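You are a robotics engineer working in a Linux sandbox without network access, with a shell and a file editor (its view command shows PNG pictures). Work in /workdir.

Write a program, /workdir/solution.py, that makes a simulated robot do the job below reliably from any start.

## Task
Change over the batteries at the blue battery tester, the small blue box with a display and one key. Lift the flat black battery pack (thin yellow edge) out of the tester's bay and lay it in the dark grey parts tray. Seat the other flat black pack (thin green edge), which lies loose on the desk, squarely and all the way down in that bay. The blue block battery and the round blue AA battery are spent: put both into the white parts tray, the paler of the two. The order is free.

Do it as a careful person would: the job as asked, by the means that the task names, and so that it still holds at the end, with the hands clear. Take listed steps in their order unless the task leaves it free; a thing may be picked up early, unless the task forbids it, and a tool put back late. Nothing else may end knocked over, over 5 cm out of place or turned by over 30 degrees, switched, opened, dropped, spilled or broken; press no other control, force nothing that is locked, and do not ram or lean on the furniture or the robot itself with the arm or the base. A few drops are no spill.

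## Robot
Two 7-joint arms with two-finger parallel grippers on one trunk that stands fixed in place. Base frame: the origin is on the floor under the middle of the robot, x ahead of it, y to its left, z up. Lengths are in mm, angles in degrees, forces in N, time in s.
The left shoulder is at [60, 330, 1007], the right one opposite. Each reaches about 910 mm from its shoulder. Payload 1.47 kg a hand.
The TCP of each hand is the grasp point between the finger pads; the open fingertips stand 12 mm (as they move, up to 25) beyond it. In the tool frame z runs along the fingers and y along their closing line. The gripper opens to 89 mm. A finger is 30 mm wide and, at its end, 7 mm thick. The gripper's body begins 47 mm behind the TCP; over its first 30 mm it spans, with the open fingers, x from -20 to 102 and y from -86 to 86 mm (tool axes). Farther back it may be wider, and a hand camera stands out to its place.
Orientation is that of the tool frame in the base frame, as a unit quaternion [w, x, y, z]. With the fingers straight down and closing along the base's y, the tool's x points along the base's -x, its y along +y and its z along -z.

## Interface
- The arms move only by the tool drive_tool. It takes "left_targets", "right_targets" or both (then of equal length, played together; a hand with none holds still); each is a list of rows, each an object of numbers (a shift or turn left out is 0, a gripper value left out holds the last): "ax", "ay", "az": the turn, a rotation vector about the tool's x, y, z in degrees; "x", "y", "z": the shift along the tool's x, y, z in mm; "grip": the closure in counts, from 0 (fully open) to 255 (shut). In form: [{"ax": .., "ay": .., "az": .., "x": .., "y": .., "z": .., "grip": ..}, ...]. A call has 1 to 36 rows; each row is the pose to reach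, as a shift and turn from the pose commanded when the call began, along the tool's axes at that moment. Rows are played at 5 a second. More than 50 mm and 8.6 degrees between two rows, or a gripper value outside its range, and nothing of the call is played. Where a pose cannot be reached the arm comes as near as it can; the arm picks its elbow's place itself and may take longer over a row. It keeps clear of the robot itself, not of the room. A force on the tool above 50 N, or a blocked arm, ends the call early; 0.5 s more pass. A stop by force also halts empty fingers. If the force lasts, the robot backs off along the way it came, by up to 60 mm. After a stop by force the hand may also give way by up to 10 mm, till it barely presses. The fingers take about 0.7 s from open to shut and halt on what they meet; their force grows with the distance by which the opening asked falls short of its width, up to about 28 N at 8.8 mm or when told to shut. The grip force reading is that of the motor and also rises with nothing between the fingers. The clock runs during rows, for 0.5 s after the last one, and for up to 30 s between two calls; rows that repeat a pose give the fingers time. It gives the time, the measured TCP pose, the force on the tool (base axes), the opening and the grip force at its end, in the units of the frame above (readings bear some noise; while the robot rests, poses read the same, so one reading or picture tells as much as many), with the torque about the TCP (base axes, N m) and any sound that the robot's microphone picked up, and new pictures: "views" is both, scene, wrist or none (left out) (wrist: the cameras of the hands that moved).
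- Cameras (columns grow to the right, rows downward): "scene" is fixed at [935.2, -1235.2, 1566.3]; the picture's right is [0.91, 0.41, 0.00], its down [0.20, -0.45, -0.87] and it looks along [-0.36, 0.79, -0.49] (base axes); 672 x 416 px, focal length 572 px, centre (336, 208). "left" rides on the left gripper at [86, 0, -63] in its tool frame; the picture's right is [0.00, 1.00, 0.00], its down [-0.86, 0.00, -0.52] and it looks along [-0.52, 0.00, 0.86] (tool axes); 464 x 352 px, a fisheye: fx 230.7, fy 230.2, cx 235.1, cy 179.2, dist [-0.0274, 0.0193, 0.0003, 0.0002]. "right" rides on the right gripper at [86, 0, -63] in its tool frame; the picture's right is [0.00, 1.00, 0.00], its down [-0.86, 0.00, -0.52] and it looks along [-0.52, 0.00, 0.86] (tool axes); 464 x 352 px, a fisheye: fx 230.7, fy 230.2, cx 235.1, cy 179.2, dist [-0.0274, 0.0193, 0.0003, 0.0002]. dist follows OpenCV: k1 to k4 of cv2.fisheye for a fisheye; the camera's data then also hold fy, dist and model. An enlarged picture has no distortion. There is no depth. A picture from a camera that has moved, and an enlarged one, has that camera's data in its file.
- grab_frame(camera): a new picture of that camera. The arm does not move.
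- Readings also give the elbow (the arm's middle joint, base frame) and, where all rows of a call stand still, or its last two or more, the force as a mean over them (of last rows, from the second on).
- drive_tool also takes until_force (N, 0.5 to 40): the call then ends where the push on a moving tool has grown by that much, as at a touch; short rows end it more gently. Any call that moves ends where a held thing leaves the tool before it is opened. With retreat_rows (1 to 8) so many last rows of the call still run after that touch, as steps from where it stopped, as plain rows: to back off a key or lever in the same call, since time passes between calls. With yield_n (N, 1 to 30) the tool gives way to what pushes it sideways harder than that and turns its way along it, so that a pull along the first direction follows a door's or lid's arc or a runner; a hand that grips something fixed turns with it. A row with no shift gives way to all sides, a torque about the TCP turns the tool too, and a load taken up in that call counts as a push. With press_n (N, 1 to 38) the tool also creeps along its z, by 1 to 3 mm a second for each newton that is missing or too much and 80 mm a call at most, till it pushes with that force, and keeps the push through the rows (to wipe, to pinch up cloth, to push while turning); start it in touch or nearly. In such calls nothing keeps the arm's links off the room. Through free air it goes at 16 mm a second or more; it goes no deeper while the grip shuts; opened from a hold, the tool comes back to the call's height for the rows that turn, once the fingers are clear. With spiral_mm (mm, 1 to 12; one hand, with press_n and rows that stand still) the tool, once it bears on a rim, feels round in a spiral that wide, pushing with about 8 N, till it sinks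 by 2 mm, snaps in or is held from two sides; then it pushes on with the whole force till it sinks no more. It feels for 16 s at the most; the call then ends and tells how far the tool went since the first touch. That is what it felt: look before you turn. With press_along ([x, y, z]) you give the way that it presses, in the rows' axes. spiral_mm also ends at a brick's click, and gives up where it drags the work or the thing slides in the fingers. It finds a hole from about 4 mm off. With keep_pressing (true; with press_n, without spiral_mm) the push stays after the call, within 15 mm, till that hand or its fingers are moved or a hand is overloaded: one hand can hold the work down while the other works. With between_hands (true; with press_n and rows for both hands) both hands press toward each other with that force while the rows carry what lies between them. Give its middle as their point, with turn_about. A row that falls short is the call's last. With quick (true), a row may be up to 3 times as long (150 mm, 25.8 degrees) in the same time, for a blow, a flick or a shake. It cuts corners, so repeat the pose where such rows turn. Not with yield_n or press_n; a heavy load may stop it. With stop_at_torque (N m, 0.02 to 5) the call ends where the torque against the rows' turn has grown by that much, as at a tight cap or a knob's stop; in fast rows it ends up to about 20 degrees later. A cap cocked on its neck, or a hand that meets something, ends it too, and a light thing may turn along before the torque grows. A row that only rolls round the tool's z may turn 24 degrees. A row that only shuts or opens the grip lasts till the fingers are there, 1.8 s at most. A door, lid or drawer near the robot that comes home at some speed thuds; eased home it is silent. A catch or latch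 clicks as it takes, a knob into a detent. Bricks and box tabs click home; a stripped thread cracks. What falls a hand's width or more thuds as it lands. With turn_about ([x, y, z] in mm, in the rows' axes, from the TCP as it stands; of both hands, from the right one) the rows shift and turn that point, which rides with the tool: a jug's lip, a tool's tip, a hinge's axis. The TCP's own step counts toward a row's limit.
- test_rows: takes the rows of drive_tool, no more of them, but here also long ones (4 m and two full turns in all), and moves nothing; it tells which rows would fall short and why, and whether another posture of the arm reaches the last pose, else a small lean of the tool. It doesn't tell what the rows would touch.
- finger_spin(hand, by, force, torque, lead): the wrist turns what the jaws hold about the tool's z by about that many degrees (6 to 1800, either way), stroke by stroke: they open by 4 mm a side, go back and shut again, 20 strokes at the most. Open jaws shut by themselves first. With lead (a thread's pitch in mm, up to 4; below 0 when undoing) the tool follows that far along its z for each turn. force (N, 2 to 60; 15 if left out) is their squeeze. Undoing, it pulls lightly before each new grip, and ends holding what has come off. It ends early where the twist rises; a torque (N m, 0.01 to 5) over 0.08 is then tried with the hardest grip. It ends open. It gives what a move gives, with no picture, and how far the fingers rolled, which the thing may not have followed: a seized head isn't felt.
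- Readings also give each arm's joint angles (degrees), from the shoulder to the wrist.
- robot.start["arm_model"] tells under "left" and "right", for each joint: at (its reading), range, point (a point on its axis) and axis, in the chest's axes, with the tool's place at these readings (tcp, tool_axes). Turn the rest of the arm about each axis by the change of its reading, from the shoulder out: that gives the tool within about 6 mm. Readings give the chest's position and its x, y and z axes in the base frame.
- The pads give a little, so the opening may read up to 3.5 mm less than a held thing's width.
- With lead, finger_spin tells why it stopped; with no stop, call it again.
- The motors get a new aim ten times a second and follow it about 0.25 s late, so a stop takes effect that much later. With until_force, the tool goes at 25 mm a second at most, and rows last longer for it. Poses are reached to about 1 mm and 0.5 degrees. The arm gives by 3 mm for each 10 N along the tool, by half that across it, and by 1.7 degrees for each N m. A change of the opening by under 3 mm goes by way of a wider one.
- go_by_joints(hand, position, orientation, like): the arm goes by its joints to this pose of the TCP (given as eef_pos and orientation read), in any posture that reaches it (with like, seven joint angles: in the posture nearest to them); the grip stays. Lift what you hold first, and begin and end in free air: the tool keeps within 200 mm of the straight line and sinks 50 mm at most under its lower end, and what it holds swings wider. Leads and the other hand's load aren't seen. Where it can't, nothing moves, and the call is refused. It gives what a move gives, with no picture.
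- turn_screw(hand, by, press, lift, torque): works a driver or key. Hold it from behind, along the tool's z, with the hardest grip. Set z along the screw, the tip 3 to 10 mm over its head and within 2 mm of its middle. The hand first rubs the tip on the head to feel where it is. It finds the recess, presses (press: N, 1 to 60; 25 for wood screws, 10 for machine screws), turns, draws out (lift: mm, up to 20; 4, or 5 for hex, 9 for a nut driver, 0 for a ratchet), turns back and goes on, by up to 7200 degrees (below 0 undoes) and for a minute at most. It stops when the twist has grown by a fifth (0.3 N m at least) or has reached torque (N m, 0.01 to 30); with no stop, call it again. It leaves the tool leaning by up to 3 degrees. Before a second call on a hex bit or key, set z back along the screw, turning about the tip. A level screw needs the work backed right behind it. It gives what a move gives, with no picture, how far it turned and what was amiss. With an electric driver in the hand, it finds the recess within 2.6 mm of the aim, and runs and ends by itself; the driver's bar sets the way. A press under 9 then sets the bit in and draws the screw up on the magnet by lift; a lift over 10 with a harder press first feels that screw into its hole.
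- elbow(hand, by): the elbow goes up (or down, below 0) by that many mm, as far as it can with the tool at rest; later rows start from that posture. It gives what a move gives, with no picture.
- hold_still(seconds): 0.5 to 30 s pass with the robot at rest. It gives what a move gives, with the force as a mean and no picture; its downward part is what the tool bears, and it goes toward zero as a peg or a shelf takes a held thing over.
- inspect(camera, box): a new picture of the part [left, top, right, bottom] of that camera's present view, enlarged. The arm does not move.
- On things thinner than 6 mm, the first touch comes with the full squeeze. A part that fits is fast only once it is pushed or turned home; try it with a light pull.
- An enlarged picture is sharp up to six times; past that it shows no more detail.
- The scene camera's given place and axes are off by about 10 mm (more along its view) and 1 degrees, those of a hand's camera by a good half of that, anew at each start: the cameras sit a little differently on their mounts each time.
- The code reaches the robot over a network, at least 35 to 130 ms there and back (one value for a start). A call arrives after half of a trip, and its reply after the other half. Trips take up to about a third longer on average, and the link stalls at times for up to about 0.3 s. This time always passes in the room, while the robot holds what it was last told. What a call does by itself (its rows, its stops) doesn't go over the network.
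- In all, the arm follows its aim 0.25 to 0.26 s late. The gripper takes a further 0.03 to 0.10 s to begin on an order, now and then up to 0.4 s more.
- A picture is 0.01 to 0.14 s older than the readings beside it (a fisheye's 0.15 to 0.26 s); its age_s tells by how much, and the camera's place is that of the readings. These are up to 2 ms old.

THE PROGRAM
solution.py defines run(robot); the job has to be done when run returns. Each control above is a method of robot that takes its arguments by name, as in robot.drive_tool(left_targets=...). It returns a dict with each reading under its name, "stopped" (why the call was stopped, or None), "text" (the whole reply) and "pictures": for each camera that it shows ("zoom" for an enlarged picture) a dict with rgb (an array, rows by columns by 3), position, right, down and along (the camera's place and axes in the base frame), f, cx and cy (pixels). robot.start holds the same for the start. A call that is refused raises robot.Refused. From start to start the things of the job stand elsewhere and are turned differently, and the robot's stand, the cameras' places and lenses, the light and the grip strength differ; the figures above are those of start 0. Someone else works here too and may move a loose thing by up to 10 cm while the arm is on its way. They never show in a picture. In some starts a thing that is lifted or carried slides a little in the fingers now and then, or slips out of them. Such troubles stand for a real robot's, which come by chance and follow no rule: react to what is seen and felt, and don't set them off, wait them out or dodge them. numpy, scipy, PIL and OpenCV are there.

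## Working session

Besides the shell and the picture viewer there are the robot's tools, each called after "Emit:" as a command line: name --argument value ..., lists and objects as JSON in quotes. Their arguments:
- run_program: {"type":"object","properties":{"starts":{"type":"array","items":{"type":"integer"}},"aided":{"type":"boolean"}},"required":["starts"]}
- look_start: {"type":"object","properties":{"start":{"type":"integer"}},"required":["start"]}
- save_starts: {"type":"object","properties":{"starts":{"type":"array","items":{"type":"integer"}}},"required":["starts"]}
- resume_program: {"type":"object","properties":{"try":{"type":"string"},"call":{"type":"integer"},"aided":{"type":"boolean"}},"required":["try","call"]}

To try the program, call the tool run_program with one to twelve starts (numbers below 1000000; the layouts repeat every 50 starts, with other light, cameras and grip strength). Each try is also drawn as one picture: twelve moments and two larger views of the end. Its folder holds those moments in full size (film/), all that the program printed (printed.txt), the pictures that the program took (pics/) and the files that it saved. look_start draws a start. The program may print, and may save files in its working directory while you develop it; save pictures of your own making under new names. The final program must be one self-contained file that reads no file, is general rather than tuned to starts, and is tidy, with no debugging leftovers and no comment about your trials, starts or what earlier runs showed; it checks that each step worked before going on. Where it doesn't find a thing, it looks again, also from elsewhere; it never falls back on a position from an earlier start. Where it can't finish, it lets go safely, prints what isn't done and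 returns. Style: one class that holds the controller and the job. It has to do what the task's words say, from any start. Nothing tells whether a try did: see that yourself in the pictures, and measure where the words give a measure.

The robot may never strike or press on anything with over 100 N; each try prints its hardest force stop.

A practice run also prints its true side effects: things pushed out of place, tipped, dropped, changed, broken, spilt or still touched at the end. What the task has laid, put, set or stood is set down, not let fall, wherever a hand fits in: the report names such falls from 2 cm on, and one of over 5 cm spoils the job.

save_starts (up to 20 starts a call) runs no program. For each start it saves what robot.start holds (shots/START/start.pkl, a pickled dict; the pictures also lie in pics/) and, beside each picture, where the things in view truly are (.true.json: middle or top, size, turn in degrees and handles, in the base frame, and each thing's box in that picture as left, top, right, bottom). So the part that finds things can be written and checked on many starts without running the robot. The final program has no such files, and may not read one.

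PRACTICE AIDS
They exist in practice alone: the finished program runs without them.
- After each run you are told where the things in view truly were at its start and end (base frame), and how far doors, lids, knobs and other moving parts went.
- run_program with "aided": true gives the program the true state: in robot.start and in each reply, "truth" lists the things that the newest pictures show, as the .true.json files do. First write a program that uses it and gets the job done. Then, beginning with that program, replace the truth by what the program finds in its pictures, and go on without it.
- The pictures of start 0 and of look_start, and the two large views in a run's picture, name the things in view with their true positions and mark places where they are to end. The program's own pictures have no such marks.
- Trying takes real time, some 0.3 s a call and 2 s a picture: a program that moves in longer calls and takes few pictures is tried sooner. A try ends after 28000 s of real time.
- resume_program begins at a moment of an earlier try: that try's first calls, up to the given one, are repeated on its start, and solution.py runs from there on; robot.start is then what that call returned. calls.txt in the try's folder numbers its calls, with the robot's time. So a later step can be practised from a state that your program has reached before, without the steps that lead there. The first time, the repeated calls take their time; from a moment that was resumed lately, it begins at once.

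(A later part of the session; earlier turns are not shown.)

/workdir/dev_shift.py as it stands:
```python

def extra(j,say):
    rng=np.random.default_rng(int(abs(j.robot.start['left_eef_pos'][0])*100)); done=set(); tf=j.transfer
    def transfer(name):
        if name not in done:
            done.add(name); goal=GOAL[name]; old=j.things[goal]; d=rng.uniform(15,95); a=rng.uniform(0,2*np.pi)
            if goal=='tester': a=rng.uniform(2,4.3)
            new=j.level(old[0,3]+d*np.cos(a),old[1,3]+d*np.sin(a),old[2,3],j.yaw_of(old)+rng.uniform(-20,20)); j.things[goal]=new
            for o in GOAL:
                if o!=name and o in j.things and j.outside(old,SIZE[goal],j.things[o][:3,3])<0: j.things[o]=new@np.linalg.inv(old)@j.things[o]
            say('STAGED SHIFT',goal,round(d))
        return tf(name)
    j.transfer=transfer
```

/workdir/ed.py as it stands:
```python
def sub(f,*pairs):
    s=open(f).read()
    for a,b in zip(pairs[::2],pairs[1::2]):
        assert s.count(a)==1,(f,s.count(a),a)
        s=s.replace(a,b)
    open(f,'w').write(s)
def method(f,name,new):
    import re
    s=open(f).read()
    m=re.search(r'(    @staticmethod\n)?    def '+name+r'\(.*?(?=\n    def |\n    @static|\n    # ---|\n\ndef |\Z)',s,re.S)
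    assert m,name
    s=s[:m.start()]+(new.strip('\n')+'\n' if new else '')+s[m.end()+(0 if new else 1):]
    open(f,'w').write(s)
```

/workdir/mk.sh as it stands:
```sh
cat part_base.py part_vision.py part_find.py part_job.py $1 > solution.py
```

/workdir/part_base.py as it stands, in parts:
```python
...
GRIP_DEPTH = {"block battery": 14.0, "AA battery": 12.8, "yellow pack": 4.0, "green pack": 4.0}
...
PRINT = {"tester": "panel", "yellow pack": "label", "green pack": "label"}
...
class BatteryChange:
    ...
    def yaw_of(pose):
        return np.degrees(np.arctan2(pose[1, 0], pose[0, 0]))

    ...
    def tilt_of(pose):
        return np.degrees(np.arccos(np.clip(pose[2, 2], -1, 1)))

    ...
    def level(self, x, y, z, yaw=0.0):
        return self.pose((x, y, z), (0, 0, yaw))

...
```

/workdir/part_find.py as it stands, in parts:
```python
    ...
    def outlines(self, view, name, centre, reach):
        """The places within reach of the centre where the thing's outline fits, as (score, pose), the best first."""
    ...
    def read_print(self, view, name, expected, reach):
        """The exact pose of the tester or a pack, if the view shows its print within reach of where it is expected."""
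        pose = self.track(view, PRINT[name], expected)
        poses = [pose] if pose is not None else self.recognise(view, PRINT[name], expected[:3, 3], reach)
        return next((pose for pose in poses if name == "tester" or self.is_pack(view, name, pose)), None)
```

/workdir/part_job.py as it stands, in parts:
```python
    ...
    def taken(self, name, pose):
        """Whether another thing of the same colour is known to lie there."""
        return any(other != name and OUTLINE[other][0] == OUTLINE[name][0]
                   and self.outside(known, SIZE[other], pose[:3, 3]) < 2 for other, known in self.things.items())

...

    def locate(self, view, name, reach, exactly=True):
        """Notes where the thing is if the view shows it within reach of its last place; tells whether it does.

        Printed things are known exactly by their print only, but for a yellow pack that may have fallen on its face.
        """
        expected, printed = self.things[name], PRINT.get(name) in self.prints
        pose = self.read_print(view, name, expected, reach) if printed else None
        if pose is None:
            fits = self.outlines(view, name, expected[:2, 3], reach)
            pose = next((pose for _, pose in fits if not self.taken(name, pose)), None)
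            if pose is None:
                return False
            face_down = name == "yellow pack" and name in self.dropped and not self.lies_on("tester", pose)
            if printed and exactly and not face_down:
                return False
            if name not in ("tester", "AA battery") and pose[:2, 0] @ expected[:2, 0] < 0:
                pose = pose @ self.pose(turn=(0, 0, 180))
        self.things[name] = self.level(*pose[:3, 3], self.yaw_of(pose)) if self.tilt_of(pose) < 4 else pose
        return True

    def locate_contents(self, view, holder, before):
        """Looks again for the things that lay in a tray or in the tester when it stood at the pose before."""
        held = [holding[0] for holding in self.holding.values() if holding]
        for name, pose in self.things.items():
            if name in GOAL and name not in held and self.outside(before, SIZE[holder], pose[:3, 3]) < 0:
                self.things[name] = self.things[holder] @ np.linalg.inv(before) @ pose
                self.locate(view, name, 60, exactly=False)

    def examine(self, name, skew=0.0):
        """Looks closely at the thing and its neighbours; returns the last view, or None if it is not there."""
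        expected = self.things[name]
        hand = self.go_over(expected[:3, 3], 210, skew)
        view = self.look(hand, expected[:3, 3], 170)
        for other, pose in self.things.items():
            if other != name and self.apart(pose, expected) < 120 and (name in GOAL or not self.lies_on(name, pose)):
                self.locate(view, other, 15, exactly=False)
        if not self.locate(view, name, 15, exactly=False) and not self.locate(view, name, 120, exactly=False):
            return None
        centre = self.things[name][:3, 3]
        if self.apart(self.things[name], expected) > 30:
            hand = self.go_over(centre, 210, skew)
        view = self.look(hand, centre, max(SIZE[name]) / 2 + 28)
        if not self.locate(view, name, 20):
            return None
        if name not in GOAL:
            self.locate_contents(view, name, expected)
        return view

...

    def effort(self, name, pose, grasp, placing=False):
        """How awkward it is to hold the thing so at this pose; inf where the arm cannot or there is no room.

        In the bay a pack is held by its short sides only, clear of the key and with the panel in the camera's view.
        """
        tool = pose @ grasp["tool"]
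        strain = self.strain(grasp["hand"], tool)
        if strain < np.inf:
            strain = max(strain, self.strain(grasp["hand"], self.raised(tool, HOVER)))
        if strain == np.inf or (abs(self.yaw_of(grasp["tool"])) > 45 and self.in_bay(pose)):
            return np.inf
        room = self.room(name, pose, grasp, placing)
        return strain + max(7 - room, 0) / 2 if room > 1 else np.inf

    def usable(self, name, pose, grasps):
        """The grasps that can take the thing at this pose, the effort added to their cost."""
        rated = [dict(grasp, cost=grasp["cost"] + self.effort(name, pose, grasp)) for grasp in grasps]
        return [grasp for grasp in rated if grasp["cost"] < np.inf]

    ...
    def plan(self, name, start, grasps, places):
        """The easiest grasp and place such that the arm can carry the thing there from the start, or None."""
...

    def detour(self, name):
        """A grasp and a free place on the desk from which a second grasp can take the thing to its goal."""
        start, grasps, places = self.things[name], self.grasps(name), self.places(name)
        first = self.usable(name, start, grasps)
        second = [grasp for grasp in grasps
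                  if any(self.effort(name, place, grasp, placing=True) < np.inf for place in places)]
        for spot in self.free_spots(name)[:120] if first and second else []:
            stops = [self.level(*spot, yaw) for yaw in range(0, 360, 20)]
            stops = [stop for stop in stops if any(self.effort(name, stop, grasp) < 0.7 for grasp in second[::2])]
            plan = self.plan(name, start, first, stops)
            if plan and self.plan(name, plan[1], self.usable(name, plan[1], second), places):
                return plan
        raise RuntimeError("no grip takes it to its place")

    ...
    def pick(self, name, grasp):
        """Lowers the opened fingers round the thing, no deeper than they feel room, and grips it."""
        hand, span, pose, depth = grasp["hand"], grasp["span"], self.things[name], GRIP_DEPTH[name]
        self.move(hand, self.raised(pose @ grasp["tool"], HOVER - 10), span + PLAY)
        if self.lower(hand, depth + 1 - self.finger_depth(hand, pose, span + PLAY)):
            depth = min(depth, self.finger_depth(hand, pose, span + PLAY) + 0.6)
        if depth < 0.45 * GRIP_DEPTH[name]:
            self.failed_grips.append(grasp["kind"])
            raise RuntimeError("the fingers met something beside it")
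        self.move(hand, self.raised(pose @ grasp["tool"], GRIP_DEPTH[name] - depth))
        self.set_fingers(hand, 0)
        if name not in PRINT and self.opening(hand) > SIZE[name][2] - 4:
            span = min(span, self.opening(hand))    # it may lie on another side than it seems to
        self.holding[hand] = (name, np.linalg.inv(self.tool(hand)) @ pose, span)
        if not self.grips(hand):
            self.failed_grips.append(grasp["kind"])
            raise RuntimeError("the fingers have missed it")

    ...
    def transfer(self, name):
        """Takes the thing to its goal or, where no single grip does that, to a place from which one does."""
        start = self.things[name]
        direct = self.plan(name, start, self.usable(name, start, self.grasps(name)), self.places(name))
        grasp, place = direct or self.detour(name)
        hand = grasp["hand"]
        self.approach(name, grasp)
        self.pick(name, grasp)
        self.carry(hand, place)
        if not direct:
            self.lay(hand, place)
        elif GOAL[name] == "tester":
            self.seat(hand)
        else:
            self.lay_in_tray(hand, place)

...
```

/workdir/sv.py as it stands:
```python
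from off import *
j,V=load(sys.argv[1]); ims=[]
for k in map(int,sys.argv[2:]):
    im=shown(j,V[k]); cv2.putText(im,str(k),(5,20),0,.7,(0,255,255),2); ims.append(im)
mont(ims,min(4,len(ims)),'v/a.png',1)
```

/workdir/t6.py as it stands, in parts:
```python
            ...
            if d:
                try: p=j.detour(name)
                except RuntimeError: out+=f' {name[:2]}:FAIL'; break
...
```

```bash
cd /workdir && grep -E "locate.* tester " runs/017_start245/log.txt | tail -22 | cut -c1-110 | head -12; grep -hE "locate.* tester .* yaw (-?1[0-9][0-9]|-?[2-9][0-9])\." runs/01[2-7]*/log.txt | wc -l; grep -hE "locate.* tester .* yaw " runs/01[2-7]*/log.txt | wc -l
```

```text
408  517.4     locate #134 l tester 15 [ 770.4 -101.   768.4] yaw 179.8 tilt 0.0 true [770.0, -101.0, 759.0] y
438  546.5     locate #148 l tester 15 [ 769.3 -100.6  768.4] yaw 179.3 tilt 0.0 true [770.0, -101.0, 759.0] y
439  546.5     locate #149 l tester 20 [ 769.4 -100.4  767.8] yaw -0.4 tilt 0.0 true [770.0, -101.0, 759.0] ya
442  549.6     locate #150 l tester 15 [ 769.9 -101.1  768.4] yaw -179.7 tilt 0.0 true [770.0, -101.0, 759.0] 
446  553.2     locate #152 l tester 15 [ 769.1 -100.6  768.4] yaw 179.3 tilt 0.0 true [770.0, -101.0, 759.0] y
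447  553.2     locate #153 l tester 20 [ 769.4 -100.4  767.9] yaw -0.4 tilt 0.0 true [770.0, -101.0, 759.0] ya
450  557.0     locate #154 l tester 15 [ 770.4 -101.1  768.4] yaw 180.0 tilt 0.0 true [770.0, -101.0, 759.0] y
454  560.6     locate #156 l tester 15 [ 769.6 -100.7  768.4] yaw 179.4 tilt 0.0 true [770.0, -101.0, 759.0] y
455  560.6     locate #157 l tester 20 [ 769.7 -100.4  767.8] yaw -0.4 tilt 0.0 true [770.0, -101.0, 759.0] ya
458  564.5     locate #158 l tester 15 [ 769.7 -101.2  768.4] yaw -179.7 tilt 0.0 true [770.0, -101.0, 759.0] 
462  567.4     locate #160 l tester 15 [ 769.2 -100.9  768.4] yaw 179.3 tilt 0.0 true [770.0, -101.0, 759.0] y
463  567.4     locate #161 l tester 20 [ 769.4 -100.5  767.9] yaw -0.4 tilt 0.0 true [770.0, -101.0, 759.0] ya
545
545
```

View /workdir/v/a.png

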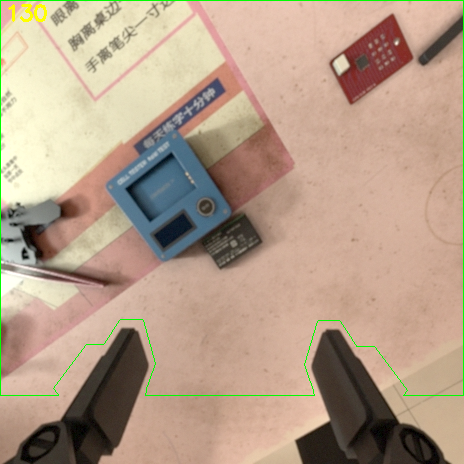

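```bash
cd /workdir && python3 - <<'E'
from ed import *
method('part_job.py','locate','''
    def locate(self, view, name, reach, exactly=True):
        """Notes where the thing is if the view shows it within reach of its last place; tells whether it does.

        Printed things are known exactly by their print only, but for a yellow pack that may have fallen on its face.
        """
        expected, printed = self.things[name], PRINT.get(name) in self.prints
        pose = self.read_print(view, name, expected, reach) if printed else None
        if pose is None:
            if printed and exactly and not (name == "yellow pack" and name in self.dropped):
                return False
            fits = self.outlines(view, name, expected[:2, 3], reach)
            pose = next((pose for _, pose in fits if not self.taken(name, pose)), None)
            if pose is None:
                return False
            ends_alike = printed or name not in ("tester", "AA battery")
            if ends_alike and pose[:2, 0] @ expected[:2, 0] < 0:
                pose = pose @ self.pose(turn=(0, 0, 180))
        self.things[name] = self.level(*pose[:3, 3], self.yaw_of(pose)) if self.tilt_of(pose) < 4 else pose
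        return True
''')
sub('part_job.py','self.locate(view, other, 15, exactly=False)','self.locate(view, other, 15)',
'self.locate(view, name, 60, exactly=False)','self.locate(view, name, 60)')
E
for f in runs/01[2-7]*/log.txt; do echo -n "$(echo $f | cut -c6-17):$(grep -E 'locate.* tester ' $f | sed 's/ true.*//' | grep -cE 'yaw (-?1[0-9][0-9]|-?[2-9][0-9])\.') "; done
sh mk.sh "dev_log.py dev_drop.py"
```

```text
012_start51/:0 012_start88/:0 012_start91/:2 012_start96/:0 013_start105:0 013_start115:1 013_start138:1 013_start141:0 013_start148:0 013_start153:0 013_start158:0 013_start167:2 014_start201:0 014_start207:1 014_start212:0 014_start224:0 016_start201:0 016_start207:0 016_start212:0 016_start224:0 017_start212:1 017_start224:0 017_start230:0 017_start245:41 
```

Emit:
run_program --starts '[245,212,238,246]' --aided true

```text
start 245: the program ran to its end; ended at 543 s after 404 calls; force stops 0; side effects: none; picture: runs/018_start245/film.png
truly, at the start (base frame, mm): yellow-edged battery pack middle [782.0, -100.0, 767.0], turned -90.0 degrees; grey parts tray top [505.0, -384.0, 751.0], turned -35.0 degrees; green-edged battery pack middle [542.0, -190.0, 753.0], turned -101.0 degrees; battery tester bay top [782.0, -100.0, 764.0], turned -90.0 degrees; block battery middle [666.0, 200.0, 759.0], turned -90.0 degrees; white parts tray top [580.0, 332.0, 751.0], turned 29.0 degrees; aa battery middle [706.0, -32.0, 757.0], turned -178.0 degrees; parts tray middle [505.0, -384.0, 758.0], turned -35.0 degrees; parts tray middle [580.0, 332.0, 758.0], turned 29.0 degrees; thumb stick middle [776.0, 226.0, 781.0], turned to 0.0 degrees (shut 0.0, open 20.0); pair of tweezers middle [782.0, 51.0, 755.0], turned -134.0 degrees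; test key middle [745.0, -124.0, 768.0], slid to -0.0 (shut 0.0, open 2.0); tweezer leg middle [778.0, 38.0, 755.0], turned to -0.0 degrees (shut 0.0, open 4.0)
truly, at the end (base frame, mm): yellow-edged battery pack middle [506.0, -375.0, 755.0], turned 141.0 degrees; grey parts tray top [504.0, -384.0, 751.0], turned -35.0 degrees; green-edged battery pack middle [784.0, -100.0, 767.0], turned -91.0 degrees; battery tester bay top [783.0, -101.0, 764.0], turned -91.0 degrees; block battery middle [595.0, 344.0, 760.0], turned -151.0 degrees; white parts tray top [580.0, 332.0, 751.0], turned 29.0 degrees; aa battery middle [560.0, 320.0, 759.0], turned 119.0 degrees; parts tray middle [504.0, -384.0, 758.0], turned -35.0 degrees; parts tray middle [580.0, 332.0, 758.0], turned 29.0 degrees
truly, parts that move: thumb stick turns from 0 (shut) to 20 (open) degrees: 0 at the start, 0 to 0 on the way, 0 at the end; test key slides from 0 (shut) to 2 (open) mm: -0 at the start, -0 to -0 on the way, -0 at the end; tweezer leg turns from 0 (shut) to 4 (open) degrees: -0 at the start, -0 to -0 on the way, -0 at the end; swivel cap turns from 0 (shut) to 360 (open) degrees: -0 at the start, -0 to -0 on the way, -0 at the end; flex contact pad turns from 0 (shut) to 50 (open) degrees: 2.1 at the start, 2.1 to 2.1 on the way, 2.1 at the end; thumb stick turns from 0 (shut) to 20 (open) degrees: 0 at the start, 0 to 0 on the way, 0 at the end; ribbon loop turns from 0 (shut) to 50 (open) degrees: -0 at the start, -0 to -0 on the way, -0 at the end; thumb stick turns from 0 (shut) to 20 (open) degrees: 0 at the start, 0 to 0 on the way, 0 at the end
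block battery: staged drop
AA battery: staged drop
yellow pack: stopped in row 19 (right hand): the held thing left the tool; the commanded pose is now the measured one
green pack: stopped in row 10 (left hand): the held thing left the tool; the commanded pose is now the measured one
green pack: stopped in row 7 (left hand): the held thing left the tool; the commanded pose is now the measured one
green pack: staged drop
Done: all four batteries are seen in their places.

start 212: the program ran to its end; ended at 455 s after 354 calls; force stops 0; side effects: none; picture: runs/018_start212/film.png
truly, at the start (base frame, mm): yellow-edged battery pack middle [732.0, -100.0, 767.0], turned -90.0 degrees; grey parts tray top [489.0, -399.0, 751.0], turned 57.0 degrees; green-edged battery pack middle [448.0, 16.0, 753.0], turned 105.0 degrees; battery tester bay top [732.0, -100.0, 764.0], turned -90.0 degrees; block battery middle [616.0, 200.0, 759.0], turned -90.0 degrees; white parts tray top [619.0, 329.0, 751.0], turned 70.0 degrees; aa battery middle [633.0, -23.0, 757.0], turned 3.0 degrees; parts tray middle [489.0, -399.0, 758.0], turned 57.0 degrees; test key middle [695.0, -124.0, 768.0], slid to -0.0 (shut 0.0, open 2.0); red circuit board middle [715.0, -320.0, 753.0], turned -90.0 degrees; battery tester middle [720.0, -100.0, 759.0], turned -90.0 degrees; antistatic brush middle [698.0, -424.0, 758.0], turned -82.0 degrees; parts tray middle [619.0, 329.0, 758.0], turned 70.0 degrees; thumb stick middle [726.0, 226.0, 781.0], turned to 0.0 degrees (shut 0.0, open 20.0); pair of tweezers middle [732.0, 51.0, 755.0], turned -134.0 degrees; tweezer leg middle [728.0, 38.0, 755.0], turned to -0.0 degrees (shut 0.0, open 4.0)
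truly, at the end (base frame, mm): yellow-edged battery pack middle [489.0, -400.0, 755.0], turned 69.0 degrees; grey parts tray top [489.0, -399.0, 751.0], turned 57.0 degrees; green-edged battery pack middle [732.0, -101.0, 767.0], turned -90.0 degrees; battery tester bay top [732.0, -101.0, 764.0], turned -90.0 degrees; block battery middle [610.0, 311.0, 765.0], turned 62.0 degrees; white parts tray top [619.0, 329.0, 751.0], turned 70.0 degrees; aa battery middle [624.0, 347.0, 759.0], turned -20.0 degrees; parts tray middle [489.0, -399.0, 758.0], turned 57.0 degrees; parts tray middle [619.0, 329.0, 758.0], turned 70.0 degrees; antistatic brush middle [698.0, -424.0, 758.0], turned -82.0 degrees
truly, parts that move: test key slides from 0 (shut) to 2 (open) mm: -0 at the start, -0 to -0 on the way, -0 at the end; thumb stick turns from 0 (shut) to 20 (open) degrees: 0 at the start, 0 to 0 on the way, 0 at the end; tweezer leg turns from 0 (shut) to 4 (open) degrees: -0 at the start, -0 to -0 on the way, -0 at the end; swivel cap turns from 0 (shut) to 360 (open) degrees: -0 at the start, -0 to -0 on the way, -0 at the end; flex contact pad turns from 0 (shut) to 50 (open) degrees: 2.1 at the start, 2.1 to 2.1 on the way, 2.1 at the end; heat key slides from 0 (shut) to 2 (open) mm: -0 at the start, -0 to -0 on the way, -0 at the end; thumb stick turns from 0 (shut) to 20 (open) degrees: 0 at the start, 0 to 0 on the way, 0 at the end; ribbon cable turns from 0 (shut) to 50 (open) degrees: 0.1 at the start, 0.1 to 0.1 on the way, 0.1 at the end
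block battery: staged drop
AA battery: staged drop
yellow pack: staged drop
green pack: staged drop
Done: all four batteries are seen in their places.

start 238: the program ran to its end; ended at 687 s after 571 calls; force stops 0; side effects: none; picture: runs/018_start238/film.png
truly, at the start (base frame, mm): yellow-edged battery pack middle [832.0, -50.0, 767.0], turned -90.0 degrees; grey parts tray top [665.0, -329.0, 751.0], turned 89.0 degrees; green-edged battery pack middle [725.0, 37.0, 753.0], turned 112.0 degrees; battery tester bay top [832.0, -50.0, 764.0], turned -90.0 degrees; block battery middle [716.0, 250.0, 759.0], turned -90.0 degrees; white parts tray top [604.0, 410.0, 751.0], turned 39.0 degrees; aa battery middle [729.0, 126.0, 757.0], turned -132.0 degrees; parts tray middle [665.0, -329.0, 758.0], turned 89.0 degrees; parts tray middle [604.0, 410.0, 758.0], turned 39.0 degrees; test key middle [795.0, -74.0, 768.0], slid to -0.0 (shut 0.0, open 2.0); battery tester middle [820.0, -50.0, 759.0], turned -90.0 degrees
truly, at the end (base frame, mm): yellow-edged battery pack middle [666.0, -328.0, 755.0], turned -90.0 degrees; grey parts tray top [665.0, -329.0, 751.0], turned 90.0 degrees; green-edged battery pack middle [748.0, -31.0, 753.0], turned -90.0 degrees; battery tester bay top [832.0, -50.0, 764.0], turned -90.0 degrees; block battery middle [616.0, 427.0, 760.0], turned -141.0 degrees; white parts tray top [604.0, 410.0, 751.0], turned 39.0 degrees; aa battery middle [571.0, 393.0, 759.0], turned 104.0 degrees; parts tray middle [604.0, 410.0, 758.0], turned 39.0 degrees; parts tray middle [665.0, -329.0, 758.0], turned 90.0 degrees
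truly, parts that move: test key slides from 0 (shut) to 2 (open) mm: -0 at the start, -0 to -0 on the way, -0 at the end; tweezer leg turns from 0 (shut) to 4 (open) degrees: -0 at the start, -0 to -0 on the way, -0 at the end; swivel cap turns from 0 (shut) to 360 (open) degrees: -0 at the start, -0 to -0 on the way, -0 at the end; top pedestal drawer slides from 0 (shut) to 455 (open) mm: 0 at the start, 0 to 0 on the way, 0 at the end; thumb stick turns from 0 (shut) to 20 (open) degrees: 0 at the start, 0 to 0 on the way, 0 at the end; ribbon cable turns from 0 (shut) to 50 (open) degrees: 0.1 at the start, 0.1 to 0.1 on the way, 0.1 at the end; ribbon loop turns from 0 (shut) to 50 (open) degrees: -0 at the start, -0 to -0 on the way, -0 at the end; flex contact pad turns from 0 (shut) to 50 (open) degrees: 2.1 at the start, 2.1 to 2.1 on the way, 2.1 at the end
block battery: staged drop
AA battery: stopped in row 10 (left hand): the held thing left the tool; the commanded pose is now the measured one
AA battery: staged drop
yellow pack: staged drop
green pack: staged drop
green pack: the green pack is nowhere to be seen
green pack: the green pack is nowhere to be seen
green pack: the green pack is nowhere to be seen
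Not done: the green pack is not seen in the tester.

start 246: the program ran to its end; ended at 556 s after 494 calls; force stops 0; side effects: none; picture: runs/018_start246/film.png
truly, at the start (base frame, mm): yellow-edged battery pack middle [832.0, -50.0, 767.0], turned -90.0 degrees; grey parts tray top [679.0, -400.0, 751.0], turned -134.0 degrees; green-edged battery pack middle [664.0, -240.0, 753.0], turned -62.0 degrees; battery tester bay top [832.0, -50.0, 764.0], turned -90.0 degrees; block battery middle [716.0, 250.0, 759.0], turned -90.0 degrees; white parts tray top [646.0, 361.0, 751.0], turned -47.0 degrees; aa battery middle [749.0, 139.0, 757.0], turned 86.0 degrees; parts tray middle [679.0, -400.0, 758.0], turned -134.0 degrees; red circuit board middle [815.0, -270.0, 753.0], turned -90.0 degrees; test key middle [795.0, -74.0, 768.0], slid to -0.0 (shut 0.0, open 2.0); antistatic brush middle [798.0, -374.0, 758.0], turned -82.0 degrees; battery tester middle [820.0, -50.0, 759.0], turned -90.0 degrees; parts tray middle [646.0, 361.0, 758.0], turned -47.0 degrees
truly, at the end (base frame, mm): yellow-edged battery pack middle [679.0, -401.0, 755.0], turned -134.0 degrees; grey parts tray top [679.0, -400.0, 751.0], turned -134.0 degrees; green-edged battery pack middle [832.0, -51.0, 767.0], turned -90.0 degrees; battery tester bay top [832.0, -50.0, 764.0], turned -90.0 degrees; block battery middle [653.0, 342.0, 765.0], turned -94.0 degrees; white parts tray top [646.0, 360.0, 751.0], turned -47.0 degrees; aa battery middle [655.0, 319.0, 767.0], turned -149.0 degrees; parts tray middle [646.0, 360.0, 758.0], turned -47.0 degrees; parts tray middle [679.0, -400.0, 758.0], turned -134.0 degrees
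truly, parts that move: test key slides from 0 (shut) to 2 (open) mm: -0 at the start, -0 to -0 on the way, -0 at the end; tweezer leg turns from 0 (shut) to 4 (open) degrees: -0 at the start, -0 to -0 on the way, -0 at the end; swivel cap turns from 0 (shut) to 360 (open) degrees: -0 at the start, -0 to -0 on the way, -0 at the end; top pedestal drawer slides from 0 (shut) to 455 (open) mm: 0 at the start, 0 to 0 on the way, 0 at the end; thumb stick turns from 0 (shut) to 20 (open) degrees: 0 at the start, 0 to 0 on the way, 0 at the end; ribbon loop turns from 0 (shut) to 50 (open) degrees: -0 at the start, -0 to -0 on the way, -0 at the end; flex contact pad turns from 0 (shut) to 50 (open) degrees: 2.1 at the start, 2.1 to 2.1 on the way, 2.1 at the end; thumb stick turns from 0 (shut) to 20 (open) degrees: 0 at the start, 0 to 0 on the way, 0 at the end
block battery: staged drop
AA battery: staged drop
AA battery: no grip takes it to its place
AA battery: no grip takes it to its place
AA battery: no grip takes it to its place
AA battery: no grip takes it to its place
AA battery: no grip takes it to its place
yellow pack: staged drop
green pack: staged drop
AA battery: no grip takes it to its place
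AA battery: no grip takes it to its place
AA battery: no grip takes it to its place
AA battery: no grip takes it to its place
AA battery: no grip takes it to its place
AA battery: no grip takes it to its place
AA battery: no grip takes it to its place
AA battery: no grip takes it to its place
AA battery: no grip takes it to its place
AA battery: no grip takes it to its place
AA battery: no grip takes it to its place
AA battery: no grip takes it to its place
Not done: the AA battery is not seen in the white tray.
```

```bash
cd /workdir && grep -E "STAGED DROP green" -A12 runs/018_start238/log.txt | grep -E "STAGED|locate.*green" | cut -c1-170; grep -E "locate.*green" runs/018_start238/log.txt | tail -3 | cut -c1-170; grep -E "locate.*(AA|block)" runs/018_start246/log.txt | tail -4 | cut -c1-170; a=$(grep -E "STAGED DROP green" -A22 runs/018_start238/log.txt | grep -E "locate.*green pack 20" | head -1 | grep -oE "#[0-9]+" | tr -d '#'); python3 sv.py 018_start238 $a; cp v/a.png v/b.png; b=$(grep -E "locate.*AA battery 20" runs/018_start246/log.txt | tail -1 | grep -oE "#[0-9]+" | tr -d '#'); python3 sv.py 018_start246 $b; python3 -c "
import cv2,numpy as np
a,b=cv2.imread('v/a.png'),cv2.imread('v/b.png'); cv2.imwrite('v/a.png',np.hstack([b[:464,:464],a[:464,:464]]))"
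```

```text
303  398.3     STAGED DROP green pack [776.5 -29.3 784.4]
311  407.1     locate #83 r green pack 60 NO 
314  410.4     locate #84 r green pack 15 [754.3 -32.1 756.9] yaw -23.6 tilt 0.0 true [748.0, -31.0, 753.0] yaw -90.0 tilt 180 z [750.0, 757.0] 
315  410.4     locate #85 r green pack 20 NO 
318  414.8     locate #86 r green pack 15 NO 
566  682.4     locate #181 l green pack 20 NO 
569  685.1     locate #182 l green pack 15 [748.9 -31.1 756.9] yaw 178.2 tilt 0.0 true [748.0, -31.0, 753.0] yaw -90.0 tilt 180 z [750.0, 757.0] 
570  685.1     locate #183 l green pack 20 NO 
476  540.9     locate #172 l AA battery 60 [653.5 316.2 764.3] yaw -147.7 tilt 0.0 true [655.0, 319.0, 767.0] yaw -149.0 tilt 22 z [751.0, 784.0] 
479  543.5     locate #173 l block battery 15 [654.8 343.6 767.5] yaw 14.0 tilt 0.0 true [653.0, 342.0, 765.0] yaw -94.0 tilt 90 z [751.0, 778.0] 
479  543.5     locate #173 l AA battery 15 [653.7 318.9 764.3] yaw -151.6 tilt 0.0 true [655.0, 319.0, 767.0] yaw -149.0 tilt 22 z [751.0, 784.0] 
480  543.5     locate #174 l AA battery 20 [653.5 318.9 764.3] yaw -150.3 tilt 0.0 true [655.0, 319.0, 767.0] yaw -149.0 tilt 22 z [751.0, 784.0] 
```

View /workdir/v/a.png

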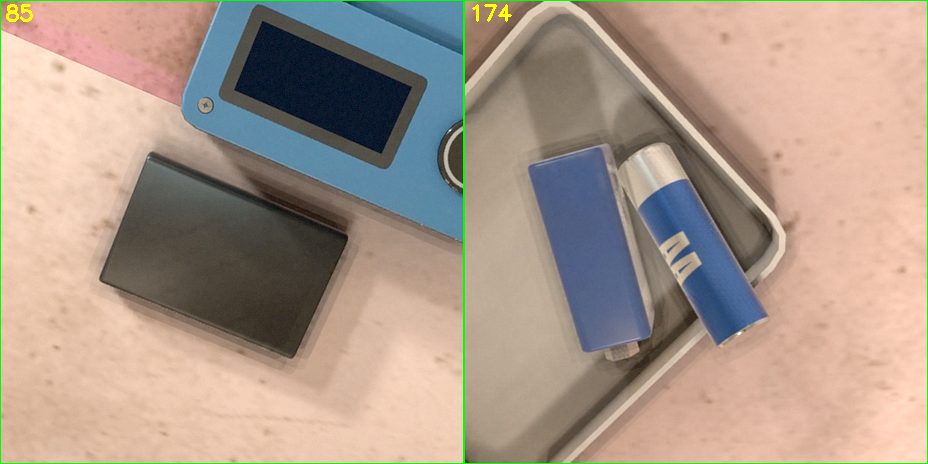

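```bash
cd /workdir && python3 - <<'E'
from ed import *
sub('part_job.py',
'''    def effort(self, name, pose, grasp, placing=False):''','''    def effort(self, name, pose, grasp, placing=False, least_room=1.0):''',
'''if room > 1 else np.inf''','''if room > least_room else np.inf''',
'''    def usable(self, name, pose, grasps):''','''    def usable(self, name, pose, grasps, least_room=1.0):''',
'''        rated = [dict(grasp, cost=grasp["cost"] + self.effort(name, pose, grasp)) for grasp in grasps]
''','''        rated = [dict(grasp, cost=grasp["cost"] + self.effort(name, pose, grasp, least_room=least_room))
                 for grasp in grasps]
''',
'''    def detour(self, name):
        """A grasp and a free place on the desk from which a second grasp can take the thing to its goal."""
        start, grasps, places = self.things[name], self.grasps(name), self.places(name)
        first = self.usable(name, start, grasps)
        second = [grasp for grasp in grasps
''','''    def detour(self, name, first):
        """One of these grasps and a free place on the desk from which a second one can take the thing to its goal."""
        start, places = self.things[name], self.places(name)
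        second = [grasp for grasp in self.grasps(name)
''',
'''        start = self.things[name]
        direct = self.plan(name, start, self.usable(name, start, self.grasps(name)), self.places(name))
        grasp, place = direct or self.detour(name)
''','''        start, grasps = self.things[name], self.grasps(name)
        grasps = self.usable(name, start, grasps) or self.usable(name, start, grasps, least_room=-8.0)
        direct = self.plan(name, start, grasps, self.places(name))
        grasp, place = direct or self.detour(name, grasps)
''',
'''        if depth < 0.45 * GRIP_DEPTH[name]:
''','''        may_lean = name in self.dropped and name not in PRINT
        if depth < 0.45 * GRIP_DEPTH[name] and not may_lean:
''')
s=open('t6.py').read().replace("j.detour(name)","j.detour(name,j.usable(name,start,j.grasps(name)))"); open('t6.py','w').write(s)
E
grep -n "second\[::2\]" part_job.py; sh mk.sh "dev_log.py dev_shift.py"; awk 'length>120' part_*.py
```

```text
212:            stops = [stop for stop in stops if any(self.effort(name, stop, grasp) < 0.7 for grasp in second[::2])]
```

Emit:
run_program --starts '[253,259,276]' --aided true

```text
start 253: the program ran to its end; ended at 415 s after 323 calls; force stops 0; side effects: none; picture: runs/019_start253/film.png
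truly, at the start (base frame, mm): yellow-edged battery pack middle [782.0, -100.0, 767.0], turned -90.0 degrees; grey parts tray top [513.0, -361.0, 751.0], turned -91.0 degrees; green-edged battery pack middle [630.0, -20.0, 753.0], turned -18.0 degrees; battery tester bay top [782.0, -100.0, 764.0], turned -90.0 degrees; block battery middle [666.0, 200.0, 759.0], turned -90.0 degrees; white parts tray top [528.0, 206.0, 751.0], turned 0.0 degrees; aa battery middle [654.0, 68.0, 757.0], turned 169.0 degrees; parts tray middle [513.0, -361.0, 758.0], turned -91.0 degrees; parts tray middle [528.0, 206.0, 758.0], turned 0.0 degrees; test key middle [745.0, -124.0, 768.0], slid to -0.0 (shut 0.0, open 2.0); battery tester middle [770.0, -100.0, 759.0], turned -90.0 degrees
truly, at the end (base frame, mm): yellow-edged battery pack middle [513.0, -361.0, 755.0], turned 112.0 degrees; grey parts tray top [513.0, -361.0, 751.0], turned -91.0 degrees; green-edged battery pack middle [782.0, -99.0, 767.0], turned -89.0 degrees; battery tester bay top [782.0, -99.0, 764.0], turned -90.0 degrees; block battery middle [547.0, 208.0, 760.0], turned -180.0 degrees; white parts tray top [528.0, 206.0, 751.0], turned 0.0 degrees; aa battery middle [505.0, 206.0, 759.0], turned 91.0 degrees; parts tray middle [513.0, -361.0, 758.0], turned -91.0 degrees; parts tray middle [528.0, 206.0, 758.0], turned 0.0 degrees
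truly, parts that move: test key slides from 0 (shut) to 2 (open) mm: -0 at the start, -0 to -0 on the way, -0 at the end; tweezer leg turns from 0 (shut) to 4 (open) degrees: -0 at the start, -0 to -0 on the way, -0 at the end; swivel cap turns from 0 (shut) to 360 (open) degrees: -0 at the start, -0 to -0 on the way, -0 at the end; heat key slides from 0 (shut) to 2 (open) mm: -0 at the start, -0 to -0 on the way, -0 at the end; thumb stick turns from 0 (shut) to 20 (open) degrees: 0 at the start, 0 to 0 on the way, 0 at the end; ribbon cable turns from 0 (shut) to 50 (open) degrees: 0.1 at the start, 0.1 to 0.1 on the way, 0.1 at the end; ribbon loop turns from 0 (shut) to 50 (open) degrees: -0 at the start, -0 to -0 on the way, -0 at the end; flex contact pad turns from 0 (shut) to 50 (open) degrees: 2.1 at the start, 2.1 to 2.1 on the way, 2.1 at the end
block battery: the fingers have missed it
AA battery: the white tray is no longer where it was
green pack: the tester is not to be seen
Done: all four batteries are seen in their places.

start 259: the program ran to its end; ended at 594 s after 457 calls; force stops 0; side effects: none; picture: runs/019_start259/film.png
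truly, at the start (base frame, mm): yellow-edged battery pack middle [782.0, -100.0, 767.0], turned -90.0 degrees; grey parts tray top [495.0, -254.0, 751.0], turned -69.0 degrees; green-edged battery pack middle [573.0, -87.0, 753.0], turned -81.0 degrees; battery tester bay top [782.0, -100.0, 764.0], turned -90.0 degrees; block battery middle [666.0, 200.0, 759.0], turned -90.0 degrees; white parts tray top [594.0, 375.0, 751.0], turned 15.0 degrees; aa battery middle [682.0, -75.0, 757.0], turned 135.0 degrees; parts tray middle [495.0, -254.0, 758.0], turned -69.0 degrees; parts tray middle [594.0, 375.0, 758.0], turned 15.0 degrees; thumb stick middle [776.0, 226.0, 781.0], turned to 0.0 degrees (shut 0.0, open 20.0); test key middle [745.0, -124.0, 768.0], slid to -0.0 (shut 0.0, open 2.0)
truly, at the end (base frame, mm): yellow-edged battery pack middle [495.0, -254.0, 755.0], turned -81.0 degrees; grey parts tray top [495.0, -254.0, 751.0], turned -69.0 degrees; green-edged battery pack middle [783.0, -100.0, 767.0], turned -90.0 degrees; battery tester bay top [782.0, -101.0, 764.0], turned -90.0 degrees; block battery middle [611.0, 382.0, 760.0], turned -165.0 degrees; white parts tray top [594.0, 375.0, 751.0], turned 15.0 degrees; aa battery middle [568.0, 369.0, 759.0], turned -75.0 degrees; parts tray middle [594.0, 375.0, 758.0], turned 15.0 degrees; parts tray middle [495.0, -254.0, 758.0], turned -69.0 degrees
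truly, parts that move: thumb stick turns from 0 (shut) to 20 (open) degrees: 0 at the start, 0 to 0 on the way, 0 at the end; test key slides from 0 (shut) to 2 (open) mm: -0 at the start, -0 to -0 on the way, -0 at the end; tweezer leg turns from 0 (shut) to 4 (open) degrees: -0 at the start, -0 to -0 on the way, -0 at the end; swivel cap turns from 0 (shut) to 360 (open) degrees: -0 at the start, -0 to -0 on the way, -0 at the end; thumb stick turns from 0 (shut) to 20 (open) degrees: 0 at the start, 0 to 0 on the way, 0 at the end; ribbon loop turns from 0 (shut) to 50 (open) degrees: -0 at the start, -0 to -0 on the way, -0 at the end; flex contact pad turns from 0 (shut) to 50 (open) degrees: 2.1 at the start, 2.1 to 2.1 on the way, 2.1 at the end; thumb stick turns from 0 (shut) to 20 (open) degrees: 0 at the start, 0 to 0 on the way, 0 at the end
block battery: the white tray is no longer where it was
AA battery: it is no longer where it was
yellow pack: the grey tray is no longer where it was
green pack: the tester is not to be seen
green pack: stopped in row 10 (right hand): the held thing left the tool; the commanded pose is now the measured one
Done: all four batteries are seen in their places.

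start 276: the program ran to its end; ended at 429 s after 325 calls; force stops 0; side effects: none; picture: runs/019_start276/film.png
truly, at the start (base frame, mm): yellow-edged battery pack middle [782.0, -100.0, 767.0], turned -90.0 degrees; grey parts tray top [568.0, -322.0, 751.0], turned 56.0 degrees; green-edged battery pack middle [534.0, -104.0, 753.0], turned 156.0 degrees; battery tester bay top [782.0, -100.0, 764.0], turned -90.0 degrees; block battery middle [666.0, 200.0, 759.0], turned -90.0 degrees; white parts tray top [545.0, 137.0, 751.0], turned 34.0 degrees; aa battery middle [661.0, 81.0, 757.0], turned -32.0 degrees; parts tray middle [545.0, 137.0, 758.0], turned 34.0 degrees; parts tray middle [568.0, -322.0, 758.0], turned 56.0 degrees; test key middle [745.0, -124.0, 768.0], slid to -0.0 (shut 0.0, open 2.0); battery tester middle [770.0, -100.0, 759.0], turned -90.0 degrees; thumb stick middle [776.0, 226.0, 781.0], turned to 0.0 degrees (shut 0.0, open 20.0); red circuit board middle [765.0, -320.0, 753.0], turned -90.0 degrees; pair of tweezers middle [782.0, 51.0, 755.0], turned -134.0 degrees; tweezer leg middle [778.0, 38.0, 755.0], turned to -0.0 degrees (shut 0.0, open 4.0)
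truly, at the end (base frame, mm): yellow-edged battery pack middle [567.0, -321.0, 755.0], turned -124.0 degrees; grey parts tray top [568.0, -323.0, 751.0], turned 56.0 degrees; green-edged battery pack middle [782.0, -101.0, 767.0], turned -90.0 degrees; battery tester bay top [782.0, -101.0, 764.0], turned -90.0 degrees; block battery middle [528.0, 127.0, 760.0], turned -146.0 degrees; white parts tray top [545.0, 137.0, 751.0], turned 34.0 degrees; aa battery middle [566.0, 151.0, 759.0], turned -56.0 degrees; parts tray middle [568.0, -323.0, 758.0], turned 56.0 degrees
truly, parts that move: test key slides from 0 (shut) to 2 (open) mm: -0 at the start, -0 to -0 on the way, -0 at the end; thumb stick turns from 0 (shut) to 20 (open) degrees: 0 at the start, 0 to 0 on the way, 0 at the end; tweezer leg turns from 0 (shut) to 4 (open) degrees: -0 at the start, -0 to -0 on the way, -0 at the end; swivel cap turns from 0 (shut) to 360 (open) degrees: -0 at the start, -0 to -0 on the way, -0 at the end; thumb stick turns from 0 (shut) to 20 (open) degrees: 0 at the start, 0 to 0 on the way, 0 at the end; thumb stick turns from 0 (shut) to 20 (open) degrees: 0 at the start, 0 to 0 on the way, 0 at the end; ribbon cable turns from 0 (shut) to 50 (open) degrees: 0.1 at the start, 0.1 to 0.1 on the way, 0.1 at the end; ribbon loop turns from 0 (shut) to 50 (open) degrees: -0 at the start, -0 to -0 on the way, -0 at the end
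AA battery: the white tray is no longer where it was
yellow pack: stopped in row 18 (right hand): the held thing left the tool; the commanded pose is now the measured one
green pack: the tester is not to be seen
Done: all four batteries are seen in their places.
```

```bash
cd /workdir && grep -E "block|lower" runs/019_start253/log.txt | sed 's/  */ /g' | cut -c1-165 | head -22; echo; grep -B6 -A8 "tester is not to be seen" runs/019_start276/log.txt | sed 's/  */ /g' | cut -c1-165 | head -20
```

```text
 64 82.0 bring_home block battery
 68 85.8 find block battery
 71 89.2 locate #23 r block battery 15 [668.1 201. 767.4] yaw 0.0 tilt 0.0 true [666.0, 200.0, 759.0] yaw -90.0 tilt 90 z [750.0, 767.0] 
 72 89.2 locate #24 r block battery 20 [668.6 200.7 767.4] yaw 0.2 tilt 0.0 true [666.0, 200.0, 759.0] yaw -90.0 tilt 90 z [750.0, 767.0] 
 72 89.2 is_home block battery False 
 72 89.2 transfer block battery
 77 97.5 locate #25 l block battery 15 [668. 199.5 767.4] yaw -0.3 tilt 0.0 true [666.0, 200.0, 759.0] yaw -90.0 tilt 90 z [750.0, 767.0] 
 77 97.5 pick block battery
 79 102.8 lower 41.7 touched False F [0.2, 0.0, 0.3] z 776.1 
 89 114.5 find block battery
 92 117.3 locate #28 l block battery 15 NO 
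 92 117.3 locate #28 l block battery 120 [642.8 130.6 767.4] yaw -0.3 tilt 0.0 true [641.0, 131.0, 759.0] yaw -90.0 tilt 90 z [750.0, 767.0] 
 95 119.6 locate #29 l block battery 20 [642.4 130.2 767.4] yaw -0.7 tilt 0.0 true [641.0, 131.0, 759.0] yaw -90.0 tilt 90 z [750.0, 767.0] 
 95 119.6 is_home block battery False 
 95 119.6 transfer block battery
 99 124.0 locate #30 l block battery 15 [643. 130.4 767.4] yaw -0.2 tilt 0.0 true [641.0, 131.0, 759.0] yaw -90.0 tilt 90 z [750.0, 767.0] 
 99 124.0 pick block battery
101 129.2 lower 41.6 touched False F [0.2, 0.5, 0.3] z 776.8 
103 132.2 pick block battery w 26.4 top 767.4 depth 13.6 F [0.4, 0.2, 0.0] q [20. 42.8 -1.7 87.3 1.4 49.8 17.3] 
108 143.6 lower 44.2 touched True F [-0.1, 0.4, 0.3] z 780.0 held [547. 205.8 768.8] yaw -90.1 tilt 0.2 
116 152.4 locate #33 l block battery 60 [546.5 205.4 767.4] yaw -89.6 tilt 0.0 true [547.0, 208.0, 760.0] yaw -180.0 tilt 90 z [751.0, 769.0] 
116 152.4 find block battery

234 311.7 pick green pack
236 317.2 lower 42.1 touched False F [0.6, 0.7, -0.1] z 774.6 
238 320.0 pick green pack w 52.9 top 757.3 depth 3.2 F [0.0, 0.1, 0.6] q [ 29.5 29.8 -2.7 108.3 -5.6 49.3 145.6] 
240 326.1 carry w 52.0 q [ 8. 57.1 15.6 61.4 -19.4 55. 27.5] 
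240 326.1 seat right
242 327.4 locate #70 r tester 30 NO 
242 327.4 -> seat raised RuntimeError('the tester is not to be seen')
242 327.4 -> transfer raised RuntimeError('the tester is not to be seen')
242 327.4 recover
244 332.9 carry w 52.0 q [ 30.1 25.9 -3.5 109.5 -4.3 50.5 144. ] 
246 339.6 lower 30.5 touched True F [0.2, 0.2, 0.3] z 779.5 held [ 535. -102.6 757.2] yaw -114.4 tilt 0.2 
248 342.7 find tester
253 349.8 locate #71 r tester 15 NO 
253 349.8 locate #71 r tester 120 [770.3 -98.8 767.8] yaw -0.8 tilt 0.0 true [770.0, -100.0, 759.0] yaw -90.0 tilt 0 z [750.0, 768.0] 
256 352.7 locate #72 r tester 20 [770.3 -99.3 768. ] yaw -0.8 tilt 0.0 true [770.0, -100.0, 759.0] yaw -90.0 tilt 0 z [750.0, 768.0] 
256 352.7 find green pack
```

```bash
cd /workdir && sh mk.sh dev_log.py
```

```text
(no output)
```

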